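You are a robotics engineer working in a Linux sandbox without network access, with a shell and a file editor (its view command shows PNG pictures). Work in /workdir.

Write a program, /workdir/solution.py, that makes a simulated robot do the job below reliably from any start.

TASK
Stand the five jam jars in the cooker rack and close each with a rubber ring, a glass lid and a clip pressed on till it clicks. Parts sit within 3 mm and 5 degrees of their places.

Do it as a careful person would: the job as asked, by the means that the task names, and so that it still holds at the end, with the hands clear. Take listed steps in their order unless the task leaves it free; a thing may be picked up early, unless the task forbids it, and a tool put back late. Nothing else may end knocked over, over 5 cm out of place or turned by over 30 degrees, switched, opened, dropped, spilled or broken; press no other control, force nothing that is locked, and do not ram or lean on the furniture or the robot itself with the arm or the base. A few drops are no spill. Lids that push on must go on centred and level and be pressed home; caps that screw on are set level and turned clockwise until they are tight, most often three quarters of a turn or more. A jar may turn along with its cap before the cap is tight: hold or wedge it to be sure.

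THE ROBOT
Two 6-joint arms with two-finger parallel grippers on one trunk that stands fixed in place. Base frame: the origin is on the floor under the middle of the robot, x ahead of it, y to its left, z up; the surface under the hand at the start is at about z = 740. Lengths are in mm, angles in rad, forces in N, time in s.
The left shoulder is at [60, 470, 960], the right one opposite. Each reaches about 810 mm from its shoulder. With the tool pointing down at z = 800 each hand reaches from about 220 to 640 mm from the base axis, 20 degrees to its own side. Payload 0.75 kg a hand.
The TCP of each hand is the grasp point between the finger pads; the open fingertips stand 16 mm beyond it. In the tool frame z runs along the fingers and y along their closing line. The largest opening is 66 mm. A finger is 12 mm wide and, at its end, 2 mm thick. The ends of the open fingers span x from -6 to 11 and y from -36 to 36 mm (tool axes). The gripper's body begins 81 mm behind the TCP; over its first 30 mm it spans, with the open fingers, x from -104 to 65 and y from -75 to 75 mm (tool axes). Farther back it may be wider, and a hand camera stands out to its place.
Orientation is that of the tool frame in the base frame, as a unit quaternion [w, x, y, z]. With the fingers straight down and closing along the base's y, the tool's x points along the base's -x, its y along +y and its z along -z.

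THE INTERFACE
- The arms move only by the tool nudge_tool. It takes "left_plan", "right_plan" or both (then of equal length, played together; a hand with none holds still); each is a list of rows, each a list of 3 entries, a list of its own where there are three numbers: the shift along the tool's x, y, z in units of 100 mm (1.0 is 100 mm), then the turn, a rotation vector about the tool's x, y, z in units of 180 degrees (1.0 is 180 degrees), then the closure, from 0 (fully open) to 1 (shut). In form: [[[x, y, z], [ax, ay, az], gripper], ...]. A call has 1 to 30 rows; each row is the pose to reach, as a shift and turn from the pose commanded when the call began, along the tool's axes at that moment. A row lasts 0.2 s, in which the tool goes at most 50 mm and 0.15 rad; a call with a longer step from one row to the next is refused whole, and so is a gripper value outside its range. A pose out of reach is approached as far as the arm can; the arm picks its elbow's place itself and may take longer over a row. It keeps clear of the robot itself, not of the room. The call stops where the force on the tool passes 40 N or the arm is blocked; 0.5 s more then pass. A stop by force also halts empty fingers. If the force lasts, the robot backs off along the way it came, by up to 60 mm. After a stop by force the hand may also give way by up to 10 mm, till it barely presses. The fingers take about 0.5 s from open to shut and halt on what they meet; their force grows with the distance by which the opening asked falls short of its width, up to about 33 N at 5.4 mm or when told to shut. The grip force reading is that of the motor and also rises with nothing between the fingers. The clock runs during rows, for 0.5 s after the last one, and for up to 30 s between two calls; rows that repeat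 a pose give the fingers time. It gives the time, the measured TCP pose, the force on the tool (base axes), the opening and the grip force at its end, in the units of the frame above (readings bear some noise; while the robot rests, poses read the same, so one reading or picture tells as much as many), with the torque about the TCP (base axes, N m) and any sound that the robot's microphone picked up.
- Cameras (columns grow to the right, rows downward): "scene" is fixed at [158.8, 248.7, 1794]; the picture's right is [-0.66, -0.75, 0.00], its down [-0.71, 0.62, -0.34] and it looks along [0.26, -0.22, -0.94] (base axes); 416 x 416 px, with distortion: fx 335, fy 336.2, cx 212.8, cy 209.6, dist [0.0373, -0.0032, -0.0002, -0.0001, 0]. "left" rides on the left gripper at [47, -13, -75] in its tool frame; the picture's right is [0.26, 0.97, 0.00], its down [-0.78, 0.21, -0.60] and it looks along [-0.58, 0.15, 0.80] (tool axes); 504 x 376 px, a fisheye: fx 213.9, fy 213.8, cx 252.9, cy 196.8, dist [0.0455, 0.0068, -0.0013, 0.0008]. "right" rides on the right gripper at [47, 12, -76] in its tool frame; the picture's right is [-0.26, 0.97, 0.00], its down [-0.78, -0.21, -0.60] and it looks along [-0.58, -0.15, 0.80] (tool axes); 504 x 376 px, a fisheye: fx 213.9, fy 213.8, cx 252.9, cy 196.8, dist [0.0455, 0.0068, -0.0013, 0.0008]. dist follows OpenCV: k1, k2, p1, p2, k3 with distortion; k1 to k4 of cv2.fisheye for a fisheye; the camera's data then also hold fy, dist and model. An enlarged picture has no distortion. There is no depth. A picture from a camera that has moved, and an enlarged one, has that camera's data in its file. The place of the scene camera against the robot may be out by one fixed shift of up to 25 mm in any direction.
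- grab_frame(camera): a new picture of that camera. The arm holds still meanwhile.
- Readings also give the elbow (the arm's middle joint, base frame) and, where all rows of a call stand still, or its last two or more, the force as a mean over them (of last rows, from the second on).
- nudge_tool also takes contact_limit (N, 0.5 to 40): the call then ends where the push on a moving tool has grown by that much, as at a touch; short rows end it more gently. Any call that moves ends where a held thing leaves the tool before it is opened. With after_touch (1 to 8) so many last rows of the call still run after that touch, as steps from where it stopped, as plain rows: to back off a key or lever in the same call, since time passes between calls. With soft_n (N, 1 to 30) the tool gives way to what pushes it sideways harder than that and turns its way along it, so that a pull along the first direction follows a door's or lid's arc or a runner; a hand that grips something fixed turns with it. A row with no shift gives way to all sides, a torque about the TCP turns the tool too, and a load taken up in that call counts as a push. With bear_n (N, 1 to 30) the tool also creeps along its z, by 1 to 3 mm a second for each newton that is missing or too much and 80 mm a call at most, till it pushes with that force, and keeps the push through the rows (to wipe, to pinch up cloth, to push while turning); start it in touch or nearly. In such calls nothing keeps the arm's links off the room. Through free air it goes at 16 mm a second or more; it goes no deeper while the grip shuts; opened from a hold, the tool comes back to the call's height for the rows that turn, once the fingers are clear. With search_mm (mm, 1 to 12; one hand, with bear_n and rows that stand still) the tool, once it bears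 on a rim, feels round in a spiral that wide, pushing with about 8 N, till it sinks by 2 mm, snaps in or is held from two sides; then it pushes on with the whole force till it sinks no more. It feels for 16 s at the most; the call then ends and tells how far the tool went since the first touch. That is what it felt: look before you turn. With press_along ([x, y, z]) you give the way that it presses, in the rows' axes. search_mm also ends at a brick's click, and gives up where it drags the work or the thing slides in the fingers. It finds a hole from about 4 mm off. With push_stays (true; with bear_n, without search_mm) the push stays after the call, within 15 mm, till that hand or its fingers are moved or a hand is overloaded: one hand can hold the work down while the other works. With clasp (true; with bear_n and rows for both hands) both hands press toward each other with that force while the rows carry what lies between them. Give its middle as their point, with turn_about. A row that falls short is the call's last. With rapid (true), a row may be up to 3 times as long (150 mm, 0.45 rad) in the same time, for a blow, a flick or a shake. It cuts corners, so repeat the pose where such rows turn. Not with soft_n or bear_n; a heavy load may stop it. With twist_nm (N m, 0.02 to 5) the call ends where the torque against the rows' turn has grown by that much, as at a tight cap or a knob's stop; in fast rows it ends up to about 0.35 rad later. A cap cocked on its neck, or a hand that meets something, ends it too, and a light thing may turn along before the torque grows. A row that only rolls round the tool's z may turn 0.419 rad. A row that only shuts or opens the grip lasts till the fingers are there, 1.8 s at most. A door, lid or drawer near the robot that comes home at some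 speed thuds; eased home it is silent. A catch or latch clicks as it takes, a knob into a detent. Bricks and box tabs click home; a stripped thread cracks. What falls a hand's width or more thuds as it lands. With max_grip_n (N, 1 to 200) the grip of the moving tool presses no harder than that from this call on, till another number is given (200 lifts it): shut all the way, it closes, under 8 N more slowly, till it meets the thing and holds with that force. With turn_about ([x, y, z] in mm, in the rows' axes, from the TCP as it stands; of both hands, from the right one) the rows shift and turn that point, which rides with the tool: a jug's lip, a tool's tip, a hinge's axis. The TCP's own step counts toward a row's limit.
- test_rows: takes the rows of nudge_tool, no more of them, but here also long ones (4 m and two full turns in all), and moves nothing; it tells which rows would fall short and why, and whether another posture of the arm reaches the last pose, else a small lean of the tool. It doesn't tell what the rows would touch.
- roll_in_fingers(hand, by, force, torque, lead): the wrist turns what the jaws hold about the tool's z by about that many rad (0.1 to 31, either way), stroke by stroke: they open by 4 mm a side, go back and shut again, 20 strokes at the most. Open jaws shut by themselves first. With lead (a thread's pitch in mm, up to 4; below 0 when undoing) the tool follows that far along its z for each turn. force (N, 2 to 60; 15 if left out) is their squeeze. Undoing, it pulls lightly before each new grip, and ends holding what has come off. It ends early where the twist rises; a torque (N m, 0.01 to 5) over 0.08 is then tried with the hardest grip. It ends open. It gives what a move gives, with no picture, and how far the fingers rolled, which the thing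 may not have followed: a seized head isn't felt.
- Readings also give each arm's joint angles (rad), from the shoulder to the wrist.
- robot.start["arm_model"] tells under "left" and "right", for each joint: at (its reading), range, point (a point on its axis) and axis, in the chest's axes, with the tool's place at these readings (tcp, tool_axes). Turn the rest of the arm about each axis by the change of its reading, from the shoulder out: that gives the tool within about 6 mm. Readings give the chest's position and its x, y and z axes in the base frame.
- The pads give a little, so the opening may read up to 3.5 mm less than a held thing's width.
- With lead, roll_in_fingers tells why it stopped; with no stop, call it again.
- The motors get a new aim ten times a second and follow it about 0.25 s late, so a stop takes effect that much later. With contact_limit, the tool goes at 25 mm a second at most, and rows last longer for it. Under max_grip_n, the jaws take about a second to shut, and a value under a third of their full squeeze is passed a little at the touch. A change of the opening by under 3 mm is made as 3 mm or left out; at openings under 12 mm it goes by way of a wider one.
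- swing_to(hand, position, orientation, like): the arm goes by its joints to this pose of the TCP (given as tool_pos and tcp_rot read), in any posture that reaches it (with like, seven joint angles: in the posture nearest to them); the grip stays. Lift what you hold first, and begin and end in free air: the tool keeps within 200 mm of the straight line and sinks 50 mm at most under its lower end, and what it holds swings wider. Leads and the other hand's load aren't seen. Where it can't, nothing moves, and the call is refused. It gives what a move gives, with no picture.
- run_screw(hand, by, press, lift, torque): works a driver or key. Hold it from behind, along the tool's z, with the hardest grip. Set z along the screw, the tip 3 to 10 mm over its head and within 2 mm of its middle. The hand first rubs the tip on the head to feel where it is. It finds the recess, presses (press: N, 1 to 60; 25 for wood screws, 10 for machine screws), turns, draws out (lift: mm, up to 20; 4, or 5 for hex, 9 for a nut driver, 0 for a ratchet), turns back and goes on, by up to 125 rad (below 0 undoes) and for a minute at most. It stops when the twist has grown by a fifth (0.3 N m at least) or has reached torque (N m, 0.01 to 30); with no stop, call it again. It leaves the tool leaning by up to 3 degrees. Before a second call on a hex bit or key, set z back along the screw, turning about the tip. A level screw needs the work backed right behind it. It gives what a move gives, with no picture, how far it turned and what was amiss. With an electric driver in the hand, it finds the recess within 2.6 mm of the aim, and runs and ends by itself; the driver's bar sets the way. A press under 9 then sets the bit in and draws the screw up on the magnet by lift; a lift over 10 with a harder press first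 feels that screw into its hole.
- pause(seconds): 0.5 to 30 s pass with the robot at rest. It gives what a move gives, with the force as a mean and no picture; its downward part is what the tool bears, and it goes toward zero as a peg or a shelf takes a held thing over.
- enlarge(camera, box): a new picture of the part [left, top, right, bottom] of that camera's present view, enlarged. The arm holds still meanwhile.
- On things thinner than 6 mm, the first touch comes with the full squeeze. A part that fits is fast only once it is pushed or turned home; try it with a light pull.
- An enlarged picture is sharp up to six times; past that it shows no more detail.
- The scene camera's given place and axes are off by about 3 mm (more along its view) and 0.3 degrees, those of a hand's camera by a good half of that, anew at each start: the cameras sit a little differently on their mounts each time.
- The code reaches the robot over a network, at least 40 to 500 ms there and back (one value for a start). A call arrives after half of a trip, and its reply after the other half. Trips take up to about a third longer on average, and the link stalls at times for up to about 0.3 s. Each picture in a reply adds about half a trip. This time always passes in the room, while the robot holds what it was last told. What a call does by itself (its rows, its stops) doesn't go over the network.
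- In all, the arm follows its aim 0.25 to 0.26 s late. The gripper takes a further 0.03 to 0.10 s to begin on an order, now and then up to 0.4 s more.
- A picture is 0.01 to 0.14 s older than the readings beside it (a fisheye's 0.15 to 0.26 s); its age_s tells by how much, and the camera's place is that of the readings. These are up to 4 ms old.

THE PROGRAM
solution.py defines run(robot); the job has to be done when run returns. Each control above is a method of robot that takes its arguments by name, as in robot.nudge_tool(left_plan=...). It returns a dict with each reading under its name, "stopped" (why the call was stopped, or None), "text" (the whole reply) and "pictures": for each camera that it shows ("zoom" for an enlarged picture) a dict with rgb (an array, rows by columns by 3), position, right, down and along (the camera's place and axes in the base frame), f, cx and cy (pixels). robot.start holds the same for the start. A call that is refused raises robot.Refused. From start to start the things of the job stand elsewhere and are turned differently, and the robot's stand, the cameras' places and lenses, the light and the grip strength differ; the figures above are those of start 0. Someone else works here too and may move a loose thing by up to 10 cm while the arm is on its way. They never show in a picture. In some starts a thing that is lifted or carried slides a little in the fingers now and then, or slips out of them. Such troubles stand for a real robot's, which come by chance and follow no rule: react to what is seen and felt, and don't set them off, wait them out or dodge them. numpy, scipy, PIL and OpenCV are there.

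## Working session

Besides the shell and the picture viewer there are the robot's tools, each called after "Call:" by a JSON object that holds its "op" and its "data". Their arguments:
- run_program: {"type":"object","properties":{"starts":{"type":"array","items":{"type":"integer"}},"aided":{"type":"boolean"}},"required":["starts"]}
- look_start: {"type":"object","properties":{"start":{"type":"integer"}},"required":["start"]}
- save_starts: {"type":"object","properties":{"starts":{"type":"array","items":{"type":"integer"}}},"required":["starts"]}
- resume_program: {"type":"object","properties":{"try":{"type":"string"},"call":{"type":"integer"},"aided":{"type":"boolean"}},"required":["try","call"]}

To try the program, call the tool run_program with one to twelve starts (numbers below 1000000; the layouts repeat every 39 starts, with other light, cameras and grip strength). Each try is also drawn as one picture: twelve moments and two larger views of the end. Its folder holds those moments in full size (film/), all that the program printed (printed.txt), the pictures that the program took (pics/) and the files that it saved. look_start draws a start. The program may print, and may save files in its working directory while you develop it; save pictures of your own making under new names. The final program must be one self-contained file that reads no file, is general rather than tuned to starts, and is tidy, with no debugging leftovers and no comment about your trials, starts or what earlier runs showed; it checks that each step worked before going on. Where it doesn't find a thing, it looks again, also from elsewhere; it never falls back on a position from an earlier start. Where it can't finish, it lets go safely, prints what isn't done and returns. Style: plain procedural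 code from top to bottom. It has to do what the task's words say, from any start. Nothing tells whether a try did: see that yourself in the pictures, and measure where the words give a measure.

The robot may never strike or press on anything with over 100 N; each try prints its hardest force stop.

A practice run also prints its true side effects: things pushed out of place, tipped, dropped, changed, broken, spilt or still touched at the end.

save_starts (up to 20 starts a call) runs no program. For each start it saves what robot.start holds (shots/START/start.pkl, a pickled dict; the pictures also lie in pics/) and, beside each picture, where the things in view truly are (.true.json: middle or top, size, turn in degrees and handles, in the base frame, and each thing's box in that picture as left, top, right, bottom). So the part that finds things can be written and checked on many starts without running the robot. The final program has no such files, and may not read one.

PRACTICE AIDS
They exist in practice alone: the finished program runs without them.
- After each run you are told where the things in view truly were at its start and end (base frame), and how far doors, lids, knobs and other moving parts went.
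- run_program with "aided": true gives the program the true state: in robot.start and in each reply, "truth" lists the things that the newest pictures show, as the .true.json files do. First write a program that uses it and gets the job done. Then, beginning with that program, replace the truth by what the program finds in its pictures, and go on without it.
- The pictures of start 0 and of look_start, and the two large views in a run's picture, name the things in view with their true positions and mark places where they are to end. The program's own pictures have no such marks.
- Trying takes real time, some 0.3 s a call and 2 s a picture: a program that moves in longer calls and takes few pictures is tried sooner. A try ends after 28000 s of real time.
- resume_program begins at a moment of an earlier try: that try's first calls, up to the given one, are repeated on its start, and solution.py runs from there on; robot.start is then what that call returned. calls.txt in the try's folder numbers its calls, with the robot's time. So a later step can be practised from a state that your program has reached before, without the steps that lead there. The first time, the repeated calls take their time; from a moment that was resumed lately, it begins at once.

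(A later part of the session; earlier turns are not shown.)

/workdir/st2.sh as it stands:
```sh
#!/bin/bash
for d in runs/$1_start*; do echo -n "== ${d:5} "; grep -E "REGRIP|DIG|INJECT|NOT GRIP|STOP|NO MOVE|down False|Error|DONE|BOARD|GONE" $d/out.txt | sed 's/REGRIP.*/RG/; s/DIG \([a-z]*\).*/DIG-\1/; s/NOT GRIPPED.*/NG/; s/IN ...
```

```bash
cd /workdir && ls && wc -l src/*.py && ./st2.sh 054 | tail -80
```

```text
__pycache__
again_023_start2.pkl
again_023_start4.pkl
again_023_start6.pkl
body2.pkl
build.sh
cal.pkl
cal1.py
cal2.py
cal3.py
cand.pkl
casts.pkl
colours.pkl
dev_base.py
dev_vis.py
e90.py
e91.py
e92.py
ed.py
exp
geo1.py
geo2.py
geo3.py
geo4.py
geo5.py
geo6.py
heldviews.pkl
lg.py
lib0.py
lm.sh
mock.py
o1.txt
o2.txt
p1.py
p2.py
p3.py
p4.py
p5.py
p6.py
pics
rackviews.pkl
runs
shots
show.py
show2.py
sights_clip.pkl
sights_jar.pkl
sights_lid.pkl
sights_ring.pkl
sol.py
solution.py
src
src_old1
src_old2
src_old3
src_old4
src_old5
src_old6
src_old7
src_old8
src_old9
st.sh
st2.sh
start0
strays.pkl
t1.py
t10.py
t11.py
t12.py
t13.py
t14.py
t15.py
t15b.py
t16.py
t17.py
t18.py
t19.py
t2.py
t20.py
t21.py
t22.py
t23.py
t24.py
t25.py
t26.py
t27.py
t28.py
t29.py
t3.py
t30.py
t31.py
t32.py
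t33.py
t34.py
t35.py
t36.py
t37.py
t38.py
t39.py
t4.py
t40.py
t41.py
t42.py
t43.py
t44.py
t45.py
t46.py
t47.py
t48.py
t49.py
t5.py
t50.py
t51.py
t52.py
t53.py
t54.py
t55.py
t56.py
t57.py
t58.py
t59.py
t6.py
t60.py
t61.py
t62.py
t63.py
t64.py
t65.py
t66.py
t67.py
t68.py
t7.py
t70.py
t71.py
t72.py
t73.py
t74.py
t75.py
t76.py
t77.py
t8.py
t80.py
t81.py
t82.py
t83.py
t84.py
t85.py
t86.py
t87.py
t88.py
t89.py
t9.py
t90.py
t91.py
t92.py
v
   471 src/a_core.py
   161 src/b_rack.py
   317 src/c_parts.py
   270 src/d_world.py
    52 src/dev.py
   255 src/e_plan.py
   458 src/f_job.py
  1984 total
== 054_start218 203:SLIP 605:NG 753:SLIP 753:DF 875:SLIP 1330:SLIP 1445:NM-lid 1681:DONE [4, 4, 4, 2, 4] 

== 054_start40 237:DF 338:DF 439:DF 776:NG 858:DONE [4, 4, 4, 4, 4] 

== 054_start43 288:SLIP 888:DONE [4, 4, 4, 4, 4] 

== 054_start44 857:DONE [4, 4, 4, 4, 4] 

== 054_start46 498:SLIP 874:DONE [4, 4, 4, 4, 4] 

== 054_start49 779:DONE [4, 4, 4, 4, 4] 

== 054_start50 237:NG 821:DONE [4, 4, 4, 4, 4] 

== 054_start52 297:SLIP 326:SLIP 356:NG 444:NG 474:NG 499:NG 531:NG 709:SLIP 725:DIG-ring 806:SLIP 833:SLIP 929:SLIP 943:DIG-ring 1177:GONE 1206:DIG-ring 1249:DIG-ring 1290:SLIP 1455:SLIP 1455:DF 1543:NG 1655:SLIP 1720:SLIP 1761:SLIP 1828:DF 2133:FORCE     if NCALL[0]>CAP[0]: raise RuntimeError('cap') RuntimeError: cap 2201:DONE [1, 4, 4, 4, 4] 

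== 054_start81 871:DONE [4, 4, 4, 4, 4] 

== 054_start87 187:DF 702:SLIP 908:DONE [4, 4, 4, 4, 4] 
```

```bash
cd /workdir && cat src/a_core.py
```

```text
"""Stand five jam jars in the cooker rack and close each with a ring, a lid and a clip."""
import cv2
import numpy as np
from scipy.optimize import least_squares
from scipy.spatial.transform import Rotation

# ---------------------------------------------------------------- geometry (mm, rad)

TABLE = 740.0
UP = np.array([0.0, 0.0, 1.0])
LEVEL = 0 * UP, np.eye(3)
SIDE = {"left": -1.0, "right": 1.0}
UPPER_ARM = np.array([60.0, 0.0, 300.0])
FOREARM = 300.0
HAND = 199.75
JOINT_LOW = np.array([-2.9, -1.7, 0.45, -2.0, -1.7, -2.95])
JOINT_HIGH = np.array([2.9, 1.22, 2.95, 2.0, 2.12, 2.95])
TRUNK_EDGE = np.array([168.0, 831.0])
HAND_BALLS = np.array([[0, -33, -3, 27], [0, 33, -3, 27], [0, -21, -76, 62], [0, 21, -76, 62], [-45, 0, -105, 66.0]])
USUAL_LAG = np.array([[0, -22, -9, 0, 0, 0], [5.5, 13, 5, 3, 2, 4]]).T * 1e-3


def turn(vector):
    return cv2.Rodrigues(np.asarray(vector, float))[0]


def turn_vector(matrix):
    return Rotation.from_matrix(matrix).as_rotvec()


def rot_y(angle):
    c, s = np.cos(angle), np.sin(angle)
    return np.array([[c, 0 * c, -s], [0 * c, 1 + 0 * c, 0 * c], [s, 0 * c, c]]).T


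def rot_z(angle):
    c, s = np.cos(angle), np.sin(angle)
    return np.array([[c, s, 0 * c], [-s, c, 0 * c], [0 * c, 0 * c, 1 + 0 * c]]).T


def undone(axes):
    return np.swapaxes(axes, -1, -2)


def wrap(angle):
    return (angle + np.pi) % (2 * np.pi) - np.pi


def heading(vector):
    return np.arctan2(vector[..., 1], vector[..., 0])


def flat(angle):
    return np.array([np.cos(angle), np.sin(angle), 0.0])


def at_height(point, z):
    return np.array([point[0], point[1], z], float)


def apart(a, b):
    return np.hypot(a[..., 0] - b[..., 0], a[..., 1] - b[..., 1])


def aim(azimuth, lean):
    """Tool axes with the fingers down, leaning by lean toward azimuth and closing level."""
    return rot_z(azimuth) @ rot_y(np.pi - lean)


def placed(pose, points):
    return pose[0] + np.asarray(points, float) @ pose[1].T


def composed(a, b):
    """Pose b, given in the frame of pose a. A pose is a place and a matrix of axes, or arrays of them."""
    return a[0] + (a[1] @ b[0][..., None])[..., 0], a[1] @ b[1]


def inverted(pose):
    return -pose[1].T @ pose[0], pose[1].T


def raised(pose, height):
    return pose[0] + height * UP, pose[1]


def moved(pose, change):
    """A pose after a shift and a turn along its own axes."""
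    return composed(pose, (change[:3], turn(change[3:])))


def blend(a, b, part):
    return a[0] + (b[0] - a[0]) * part, turn(turn_vector(b[1] @ a[1].T) * part) @ a[1]


def circle(centre, radius, count=24):
    angles = (np.arange(count) + 0.5) * 2 * np.pi / count
    return np.asarray(centre, float) + radius * np.stack([np.cos(angles), np.sin(angles), 0 * angles], 1)


# ---------------------------------------------------------------- arm model

def shoulder(hand):
    return np.array([60.0, -470.0 * SIDE[hand], 960.0])


def chain(hand, q, faults=None):
    """Frames before each joint and at the tool; faults holds a small shift and turn for each."""
    s = SIDE[hand]
    turns = [rot_z(s * q[0]), rot_y(q[1]), rot_y(q[2]), rot_z(s * q[3]), rot_y(q[4]), rot_z(s * q[5]), np.eye(3)]
    links = [0 * UP, UPPER_ARM, FOREARM * UP, 0 * UP, 0 * UP, HAND * UP, 0 * UP]
    place, axes, frames = shoulder(hand), np.eye(3), []
    for k in range(7):
        if faults is not None:
            place, axes = place + axes @ faults[k, :3], axes @ turn(faults[k, 3:])
        frames.append((place, axes))
        axes = axes @ turns[k]
        place = place + axes @ links[k]
    return frames


def tool_at(hand, q, faults=None):
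    return chain(hand, q, faults)[-1]


def joints_for(hand, pose, like=None):
    """Joint angles for a pose as the motors read it, with the wrist turned as in like; out of reach, the arm is straight."""
    s, upper, bend = SIDE[hand], np.linalg.norm(UPPER_ARM), np.arctan2(UPPER_ARM[0], UPPER_ARM[2])
    wrist = pose[0] - HAND * pose[1][..., 2] - shoulder(hand)
    elbow = np.arccos(np.clip(((wrist ** 2).sum(-1) - upper ** 2 - FOREARM ** 2) / (2 * upper * FOREARM), -1, 1))
    lift = np.arctan2(apart(wrist, 0 * UP), wrist[..., 2]) - np.arctan2(FOREARM * np.sin(elbow), upper + FOREARM * np.cos(elbow))
    m = np.moveaxis(undone(rot_z(heading(wrist)) @ rot_y(lift + elbow)) @ pose[1], (-2, -1), (0, 1))
    roll = 0.0 if like is None else s * like[3]
    sign = np.where(m[0, 2] * np.cos(roll) + m[1, 2] * np.sin(roll) > (-0.3 * abs(m[1, 2]) if like is None else 0), 1.0, -1.0)
    return np.array([s * heading(wrist), lift - bend, elbow + bend, s * np.arctan2(sign * m[1, 2], sign * m[0, 2]),
                     sign * np.arccos(np.clip(m[2, 2], -1, 1)), s * np.arctan2(sign * m[2, 1], -sign * m[2, 0])])


def finger_points(gap):
    """Points along the edges of one finger and then the other, in the tool frame."""
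    return np.array([(x, s * y, 16 - back) for s in (-1, 1) for back in (0, 12, 28, 46, 66)
                     for x in (-1.35 - 0.36 * back, 9 + 0.1 * back) for y in (gap / 2, gap / 2 + 2 + min(0.55 * back, 30))])


ARM = {}
HEARD = []
FAULT_SPREAD = np.array([[40, 40, 8, .006, .006, .08],
                         [1.5, 1.5, 1.5, .005, .025, .005],
                         [1.5, 1.5, 1.5, .005, .025, .005],
                         [2, 2, 1.5, .008, .008, .06],
                         [2, 2, 1.5, .005, .06, .005],
                         [1.5, 1.5, 1.5, .005, .005, .06],
                         [2, 2, 2, .004, .004, .004]])


def true_pose(hand):
    arm = ARM[hand]
    return tool_at(hand, arm["q"], arm["faults"])


def joints_to_reach(hand, pose, like=None, rounds=5):
    """What the joints must read for the tool to be truly at this pose."""
    q = joints_for(hand, pose, like)
    for _ in range(rounds):
        plain, real = tool_at(hand, q), tool_at(hand, q, ARM[hand]["faults"])
        q = joints_for(hand, (pose[0] + plain[0] - real[0], pose[1] @ undone(real[1]) @ plain[1]), like)
    return q


def joint_margin(hand, q):
    """How far the joints are from their limits, the wrist from being straight, and the hand from the robot's trunk."""
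    place, axes = tool_at(hand, q)
    balls = place[..., None, :] + HAND_BALLS[:, :3] @ undone(axes)
    from_trunk = (np.linalg.norm(np.maximum(balls[..., ::2] - TRUNK_EDGE, 0), axis=-1) - HAND_BALLS[:, 3]).min(-1)
    return np.min([np.minimum(q.T - JOINT_LOW, JOINT_HIGH - q.T).min(-1), abs(q[4]) - 0.22, (from_trunk - 8) / 150], 0)


def fit_faults(hand):
    """Fit the arm's faults to all poses at which its camera was truly located."""
    arm = ARM[hand]
    faults = arm["faults"].copy()
    for _ in range(5):
        rows, misses = [np.diag(1 / FAULT_SPREAD.ravel())], [-(faults / FAULT_SPREAD).ravel()]
        for q, seen in arm["located"]:
            frames = chain(hand, q, faults)
            place, axes = frames[-1]
            slope = np.hstack([np.block([[a, np.cross(a.T, place - p).T], [0 * a, a]]) for p, a in frames])
            weight = np.array([2.5, 2.5, 2.5, 500, 500, 500])
            miss = np.r_[seen[0] - place, turn_vector(seen[1] @ axes.T)] * weight
            trust = 1.0 if arm["rough"] else min(1.0, (4.0 / (np.linalg.norm(miss) + 1e-9)) ** 0.5)
            rows.append(trust * slope * weight[:, None])
            misses.append(trust * miss)
        faults += np.linalg.lstsq(np.vstack(rows), np.hstack(misses), rcond=None)[0].reshape(7, 6)
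        arm["rough"] = False
    arm["faults"] = faults


# ---------------------------------------------------------------- motion

def take_readings(reply):
    for hand in SIDE:
        w, x, y, z = reply[hand + "_tcp_rot"]
        read = np.array(reply[hand + "_tool_pos"], float), Rotation.from_quat([x, y, z, w]).as_matrix()
        ARM[hand].update(read=read, q=joints_for(hand, read, np.delete(reply[hand + "_joint angles"], 2)), gap=reply[hand + "_finger_gap"],
                         force=np.array(reply.get(hand + "_mean force", reply[hand + "_force"])))
    HEARD.extend(line for line in reply.get("text", "").splitlines() if line.startswith("heard"))
    return reply


def set_up_arms(robot):
    for hand in SIDE:
        ARM[hand] = dict(faults=np.zeros((7, 6)), located=[], views=[], rough=True, closure=0.0, parked=False, load=np.zeros((0, 3)),
                         balance=np.ones(3), lag=USUAL_LAG.copy(), doubt=np.array([np.eye(2) * 0.003 ** 2] * 6))
    take_readings(robot.start)
    for hand, arm in ARM.items():
        view = as_view(robot.start["pictures"][hand])
        place, axes = arm["sent"] = arm["read"]
        arm["lens"] = view
        arm["mount"] = axes.T @ (view["place"] - place), axes.T @ view["axes"]


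def lag_scale(hand, q):
    """The shoulder sags and rubs the more, the farther out the wrist is."""
    return np.array([1, max(apart(chain(hand, q)[4][0], shoulder(hand)), 220) / 520, 1, 1, 1, 1])


def lag_for(hand, q, way):
    """How far each joint's command must lead it; way runs from -1 (back) over 0 (at rest) to 1."""
    sag, rub = ARM[hand]["lag"].T
    return (sag + way * rub) * lag_scale(hand, q)


def learn_lag(hand, aimed, way):
    """Filter each driven joint's sag and friction from how far short of its command it came to rest."""
    arm = ARM[hand]
    seen = (aimed - arm["q"]) / lag_scale(hand, arm["q"])
    for j in np.flatnonzero(abs(way) == 1):
        slope, doubt = np.array([1, way[j]]), arm["doubt"][j]
        gain = doubt @ slope / (slope @ doubt @ slope + 0.0012 ** 2)
        arm["lag"][j] += gain * np.clip(seen[j] - slope @ arm["lag"][j], -0.015, 0.015)
        doubt -= np.outer(gain, slope @ doubt)
    arm["lag"] = np.clip(arm["lag"], USUAL_LAG - [0.022, 0.006], USUAL_LAG + [0.022, 0.006])


def send(robot, hand, poses, closures=None, **options):
    """Play commanded poses, cut into rows that the robot accepts."""
    arm = ARM[hand]
    closures = closures or [arm["closure"]] * len(poses)
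    steps, before = [], arm["sent"]
    for pose, closure in zip(poses, closures):
        count = 1 + int(max(np.linalg.norm(pose[0] - before[0]) / 48, np.linalg.norm(turn_vector(pose[1] @ before[1].T)) / 0.14))
        steps += [(blend(before, pose, (k + 1) / count), closure) for k in range(count)]
        before = pose
    for first in range(0, len(steps), 30):
        place, axes = arm["sent"]
        part = steps[first:first + 30]
        rows = [[(axes.T @ (p - place) / 100).tolist(), (turn_vector(axes.T @ a) / np.pi).tolist(), float(c)] for (p, a), c in part]
        reply = take_readings(robot.nudge_tool(**{hand + "_plan": rows}, **options))
        arm["sent"], arm["closure"] = part[-1]
        if "commanded pose is now the measured" in reply["text"]:
            arm["sent"] = arm["read"]
        if reply["stopped"]:
            break
    return reply


def follow(robot, hand, goals, step=35.0, touching=False):
    """Go through true poses on straight lines, leading each joint by its sag and friction."""
    arm = ARM[hand]
    before, first, poses = arm["read"], arm["q"], []
    q = first
    for goal in goals:
        goal = tool_at(hand, joints_to_reach(hand, goal, q))
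        count = 1 + int(max(np.linalg.norm(goal[0] - before[0]) / step, np.linalg.norm(turn_vector(goal[1] @ before[1].T)) / 0.11))
        for k in range(count):
            q, q_before = joints_for(hand, blend(before, goal, (k + 1) / count), q), q
            way = np.clip((q - q_before) * count / 0.0015, -1, 1)
            aimed = q + lag_for(hand, q, way)
            poses.append(tool_at(hand, aimed))
        before = goal
    waist_at_rest = tool_at(hand, q + lag_for(hand, q, way * [0, 1, 1, 1, 1, 1]))
    reply = send(robot, hand, poses + [poses[-1], waist_at_rest])
    arm["doubt"] += np.diag([1, 0.05]) * (0.0004 + min(0.003, 0.015 * abs(q - first).max())) ** 2
    if not (reply["stopped"] or touching or "out of reach" in reply["text"]) and abs(arm["q"][4]) > 0.2 and arm["q"][2] > 0.42:
        learn_lag(hand, aimed, way)
    return not reply["stopped"] and np.linalg.norm(arm["read"][0] - goal[0]) < 40


def by_wrist(hand, goal, point):
    """The goal, tilted a little about a point of the tool so that the wrist need only rise or sink."""
    target, lever = goal[0] + goal[1] @ point, goal[1] @ (point + HAND * UP)
    place, axes = true_pose(hand)
    wanted = target - place + HAND * axes[:, 2]
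    wanted[2] = -np.sqrt(max(lever @ lever - wanted[:2] @ wanted[:2], 1))
    tilt = np.cross(lever, wanted) / (lever @ lever)
    axes = turn(tilt * min(1, 0.02 / (np.linalg.norm(tilt) + 1e-9))) @ goal[1]
    return target - axes @ point, axes


def lower(robot, hand, goal, entry, point):
    """Come straight down to a pose, with a point of the tool in line from entry mm above it; False if held up or out of line."""
    def miss():
        return placed(true_pose(hand), point) - placed(goal, point)

    free = follow(robot, hand, [raised(goal, entry + 20)], 8)
    for height in entry + np.array([10, 1, 0, -1, -2]):
        if not free or (height <= entry and (apart(miss(), 0 * UP) < 0.9 or miss()[2] < entry - 1.5)):
            break
        free = follow(robot, hand, [by_wrist(hand, raised(goal, min(height, miss()[2] - 0.7)), point)], 4)
    free = free and apart(miss(), 0 * UP) < 3.5
    for height in np.linspace(entry, 0, 2 + int(entry // 13))[1:]:
        free = free and follow(robot, hand, [by_wrist(hand, raised(goal, height), point)], 4, touching=True) and miss()[2] < height + 5
    return free


def set_gap(robot, hand, gap, **options):
    """Ask the fingers for this opening and wait for them."""
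    closure = float(np.clip(1 - gap / 66.0, 0, 1))
    return send(robot, hand, [ARM[hand]["sent"]] * 3, [closure] * 3, **options)


def swing(robot, hand, q):
    """Move the arm by its joints, through free air; a swing that the robot refuses is made in halves."""
    arm = ARM[hand]
    arm["doubt"] += np.diag([1, 0.05]) * 0.003 ** 2
    arm["parked"] = False
    goals = [q + lag_for(hand, q, np.sign(q - arm["q"]))]
    for _ in range(24):
        place, axes = tool_at(hand, goals[-1])
        x, y, z, w = Rotation.from_matrix(axes).as_quat().tolist()
        try:
            reply = take_readings(robot.swing_to(hand=hand, position=place.tolist(), orientation=[w, x, y, z], like=np.insert(goals[-1], 2, 0).tolist()))
        except robot.Refused:
            say("SWING REFUSED", goals[-1])  #dev
            goals.append((arm["q"] + goals[-1]) / 2)
            continue
        if reply["stopped"]:
            arm["sent"] = arm["read"]
            return False
        arm["sent"] = place, axes
        goals.pop()
        if not goals:
            return not send(robot, hand, [arm["sent"]])["stopped"]
    return False


# ---------------------------------------------------------------- cameras

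def as_view(picture):
    return dict(picture, place=np.array(picture["position"], float),
                axes=turn(turn_vector(np.array([picture["right"], picture["down"], picture["along"]], float).T)))


def project(view, points):
    d = (np.asarray(points, float) - view["place"]) @ view["axes"]
    k = view.get("dist")
    if view.get("model") == "fisheye":
        radius = np.hypot(d[..., 0], d[..., 1]) + 1e-9
        angle = np.arctan2(radius, d[..., 2])
        gain = angle * np.polyval([k[3], k[2], k[1], k[0], 1], angle ** 2) / radius
    else:
        gain = 1 / np.maximum(d[..., 2], 1e-3)
        if k is not None:
            gain = gain * np.polyval([k[1], k[0], 1], np.minimum((d[..., 0] ** 2 + d[..., 1] ** 2) * gain ** 2, 2))
    return np.stack([view["cx"] + view["f"] * gain * d[..., 0], view["cy"] + view.get("fy", view["f"]) * gain * d[..., 1]], -1)


def seen_from(view, hand, pose):
    """The same picture with its camera put where it is when the tool has this pose."""
    place, axes = ARM[hand]["mount"]
    return dict(view, place=pose[0] + pose[1] @ place, axes=pose[1] @ axes)


def tool_of(view, hand):
    place, axes = ARM[hand]["mount"]
    tool_axes = view["axes"] @ axes.T
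    return view["place"] - tool_axes @ place, tool_axes


def look(robot, hand, points, margin=8):
    """An enlarged picture of these points from the hand's camera, at its true place."""
    pixels = project(seen_from(ARM[hand]["lens"], hand, true_pose(hand)), points)
    low = np.clip(pixels.min(0) - margin, [45, 0], [420, 330])
    high = np.clip(pixels.max(0) + margin, low + 30, [460, 375])
    view = as_view(robot.enlarge(camera=hand, box=[int(v) for v in (*low, *high)])["pictures"]["zoom"])
    arm = ARM[hand]
    q = joints_for(hand, (arm["read"][0], view["axes"] @ arm["mount"][1].T), arm["q"])
    hidden = np.zeros(view["rgb"].shape[:2], np.float32)
    for finger in finger_points(arm["gap"]).reshape(2, -1, 3):
        cv2.fillConvexPoly(hidden, cv2.convexHull(project(seen_from(view, hand, LEVEL), finger).clip(-9999, 9999).astype(np.int32)), 1)
    balanced = np.uint8(np.minimum(view["rgb"] * arm["balance"], 255))
    return dict(seen_from(view, hand, tool_at(hand, q, arm["faults"])), rgb=balanced, hand=hand, q=q, fingers=hidden)


def sample(image, pixels):
    grid = pixels.reshape(-1, pixels.shape[-2], 2).astype(np.float32)
    values = cv2.remap(image, grid[..., 0], grid[..., 1], cv2.INTER_LINEAR, borderMode=cv2.BORDER_CONSTANT, borderValue=[np.nan] * 4)
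    return values.reshape(pixels.shape[:-1] + image.shape[2:])


def plan_grid(centre, half, grain):
    steps = np.arange(-half, half + grain / 2, grain)
    x, y = np.meshgrid(steps, steps, indexing="ij")
    return np.stack([x, y, 0 * x], -1) + centre


def brightness(view, blur=0.7):
    return cv2.GaussianBlur(view["rgb"].astype(np.float32).mean(2), (0, 0), blur)


def log_colours(view, blur=0.8):
    return np.log(cv2.GaussianBlur(view["rgb"].astype(np.float32), (0, 0), blur) + 20)


def vivid(view):
    """The picture with much stronger colours, in which glass stands out from the white plate."""
    smooth = cv2.GaussianBlur(np.float32(view["rgb"]), (0, 0), 1.0)
    return dict(view, rgb=np.uint8(np.clip(view["rgb"] + 4 * (smooth - smooth.mean(2, keepdims=True)), 0, 255)), plain=view["rgb"])


def is_table(colours):
    return colours[..., 0] - colours[..., 1] < -0.17


def is_jam(colours):
    return (colours[..., 0] - colours[..., 1] > 0.3) & (colours[..., 1] - colours[..., 2] < 0.15)


def is_rubber(colours):
    """Orange, and more so the darker it is, since wood looks orange in the shade."""
    red, green, blue = np.moveaxis(colours, -1, 0)
    return (red - green > np.minimum(0.22 + 0.75 * (5.62 - red), 0.55)) & (green - blue > 0.18)


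def shifted(view, change):
    return dict(view, place=view["place"] + change[:3], axes=turn(change[3:]) @ view["axes"])


def outline_pixels(view, points, along, outward):
    """Pixels of outline points, and the unit normals there that point outward."""
    pixels = project(view, points)
    step = project(view, points + 0.1 * along) - pixels
    normals = np.stack([step[:, 1], -step[:, 0]], 1)
    normals /= np.linalg.norm(normals, axis=1)[:, None] + 1e-12
    side = ((project(view, points + 0.1 * outward) - pixels) * normals).sum(1)
    return pixels, normals * np.where(side > 0, 1, -1)[:, None]


def find_edges(image, pixels, normals, reach, least, ridge=False):
    """Along each normal, where the image falls most steeply, or where it has a thin bright line."""
    offsets = np.arange(-reach - 2, reach + 2.01, 0.5)
    values = sample(image, pixels[:, None] + normals[:, None] * offsets[None, :, None])
    if ridge:
        strength = values[:, 4:-4] - np.maximum(values[:, :-8], values[:, 8:])
    else:
        strength = values[:, 2:-6] - values[:, 6:-2]
    strength, offsets = np.nan_to_num(strength), offsets[4:-4]
    best = np.argmax(strength * (1 - 0.4 * (offsets / reach) ** 2), 1)
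    inner = np.clip(best, 1, len(offsets) - 2)
    a, b, c = (strength[np.arange(len(pixels)), inner + k] for k in (-1, 0, 1))
    offset = offsets[inner] + 0.5 * np.clip(0.5 * (a - c) / np.minimum(a - 2 * b + c, -1e-6), -1, 1)
    return pixels + normals * offset[:, None], (best == inner) & (b > least)


def round_outline(centre, radius, count, sign=1):
    outward = circle(0 * UP, 1, count)
    return centre + radius * outward, np.cross(UP, outward), sign * outward


def joined(outlines):
    return [np.vstack(part) for part in zip(*outlines)]
```

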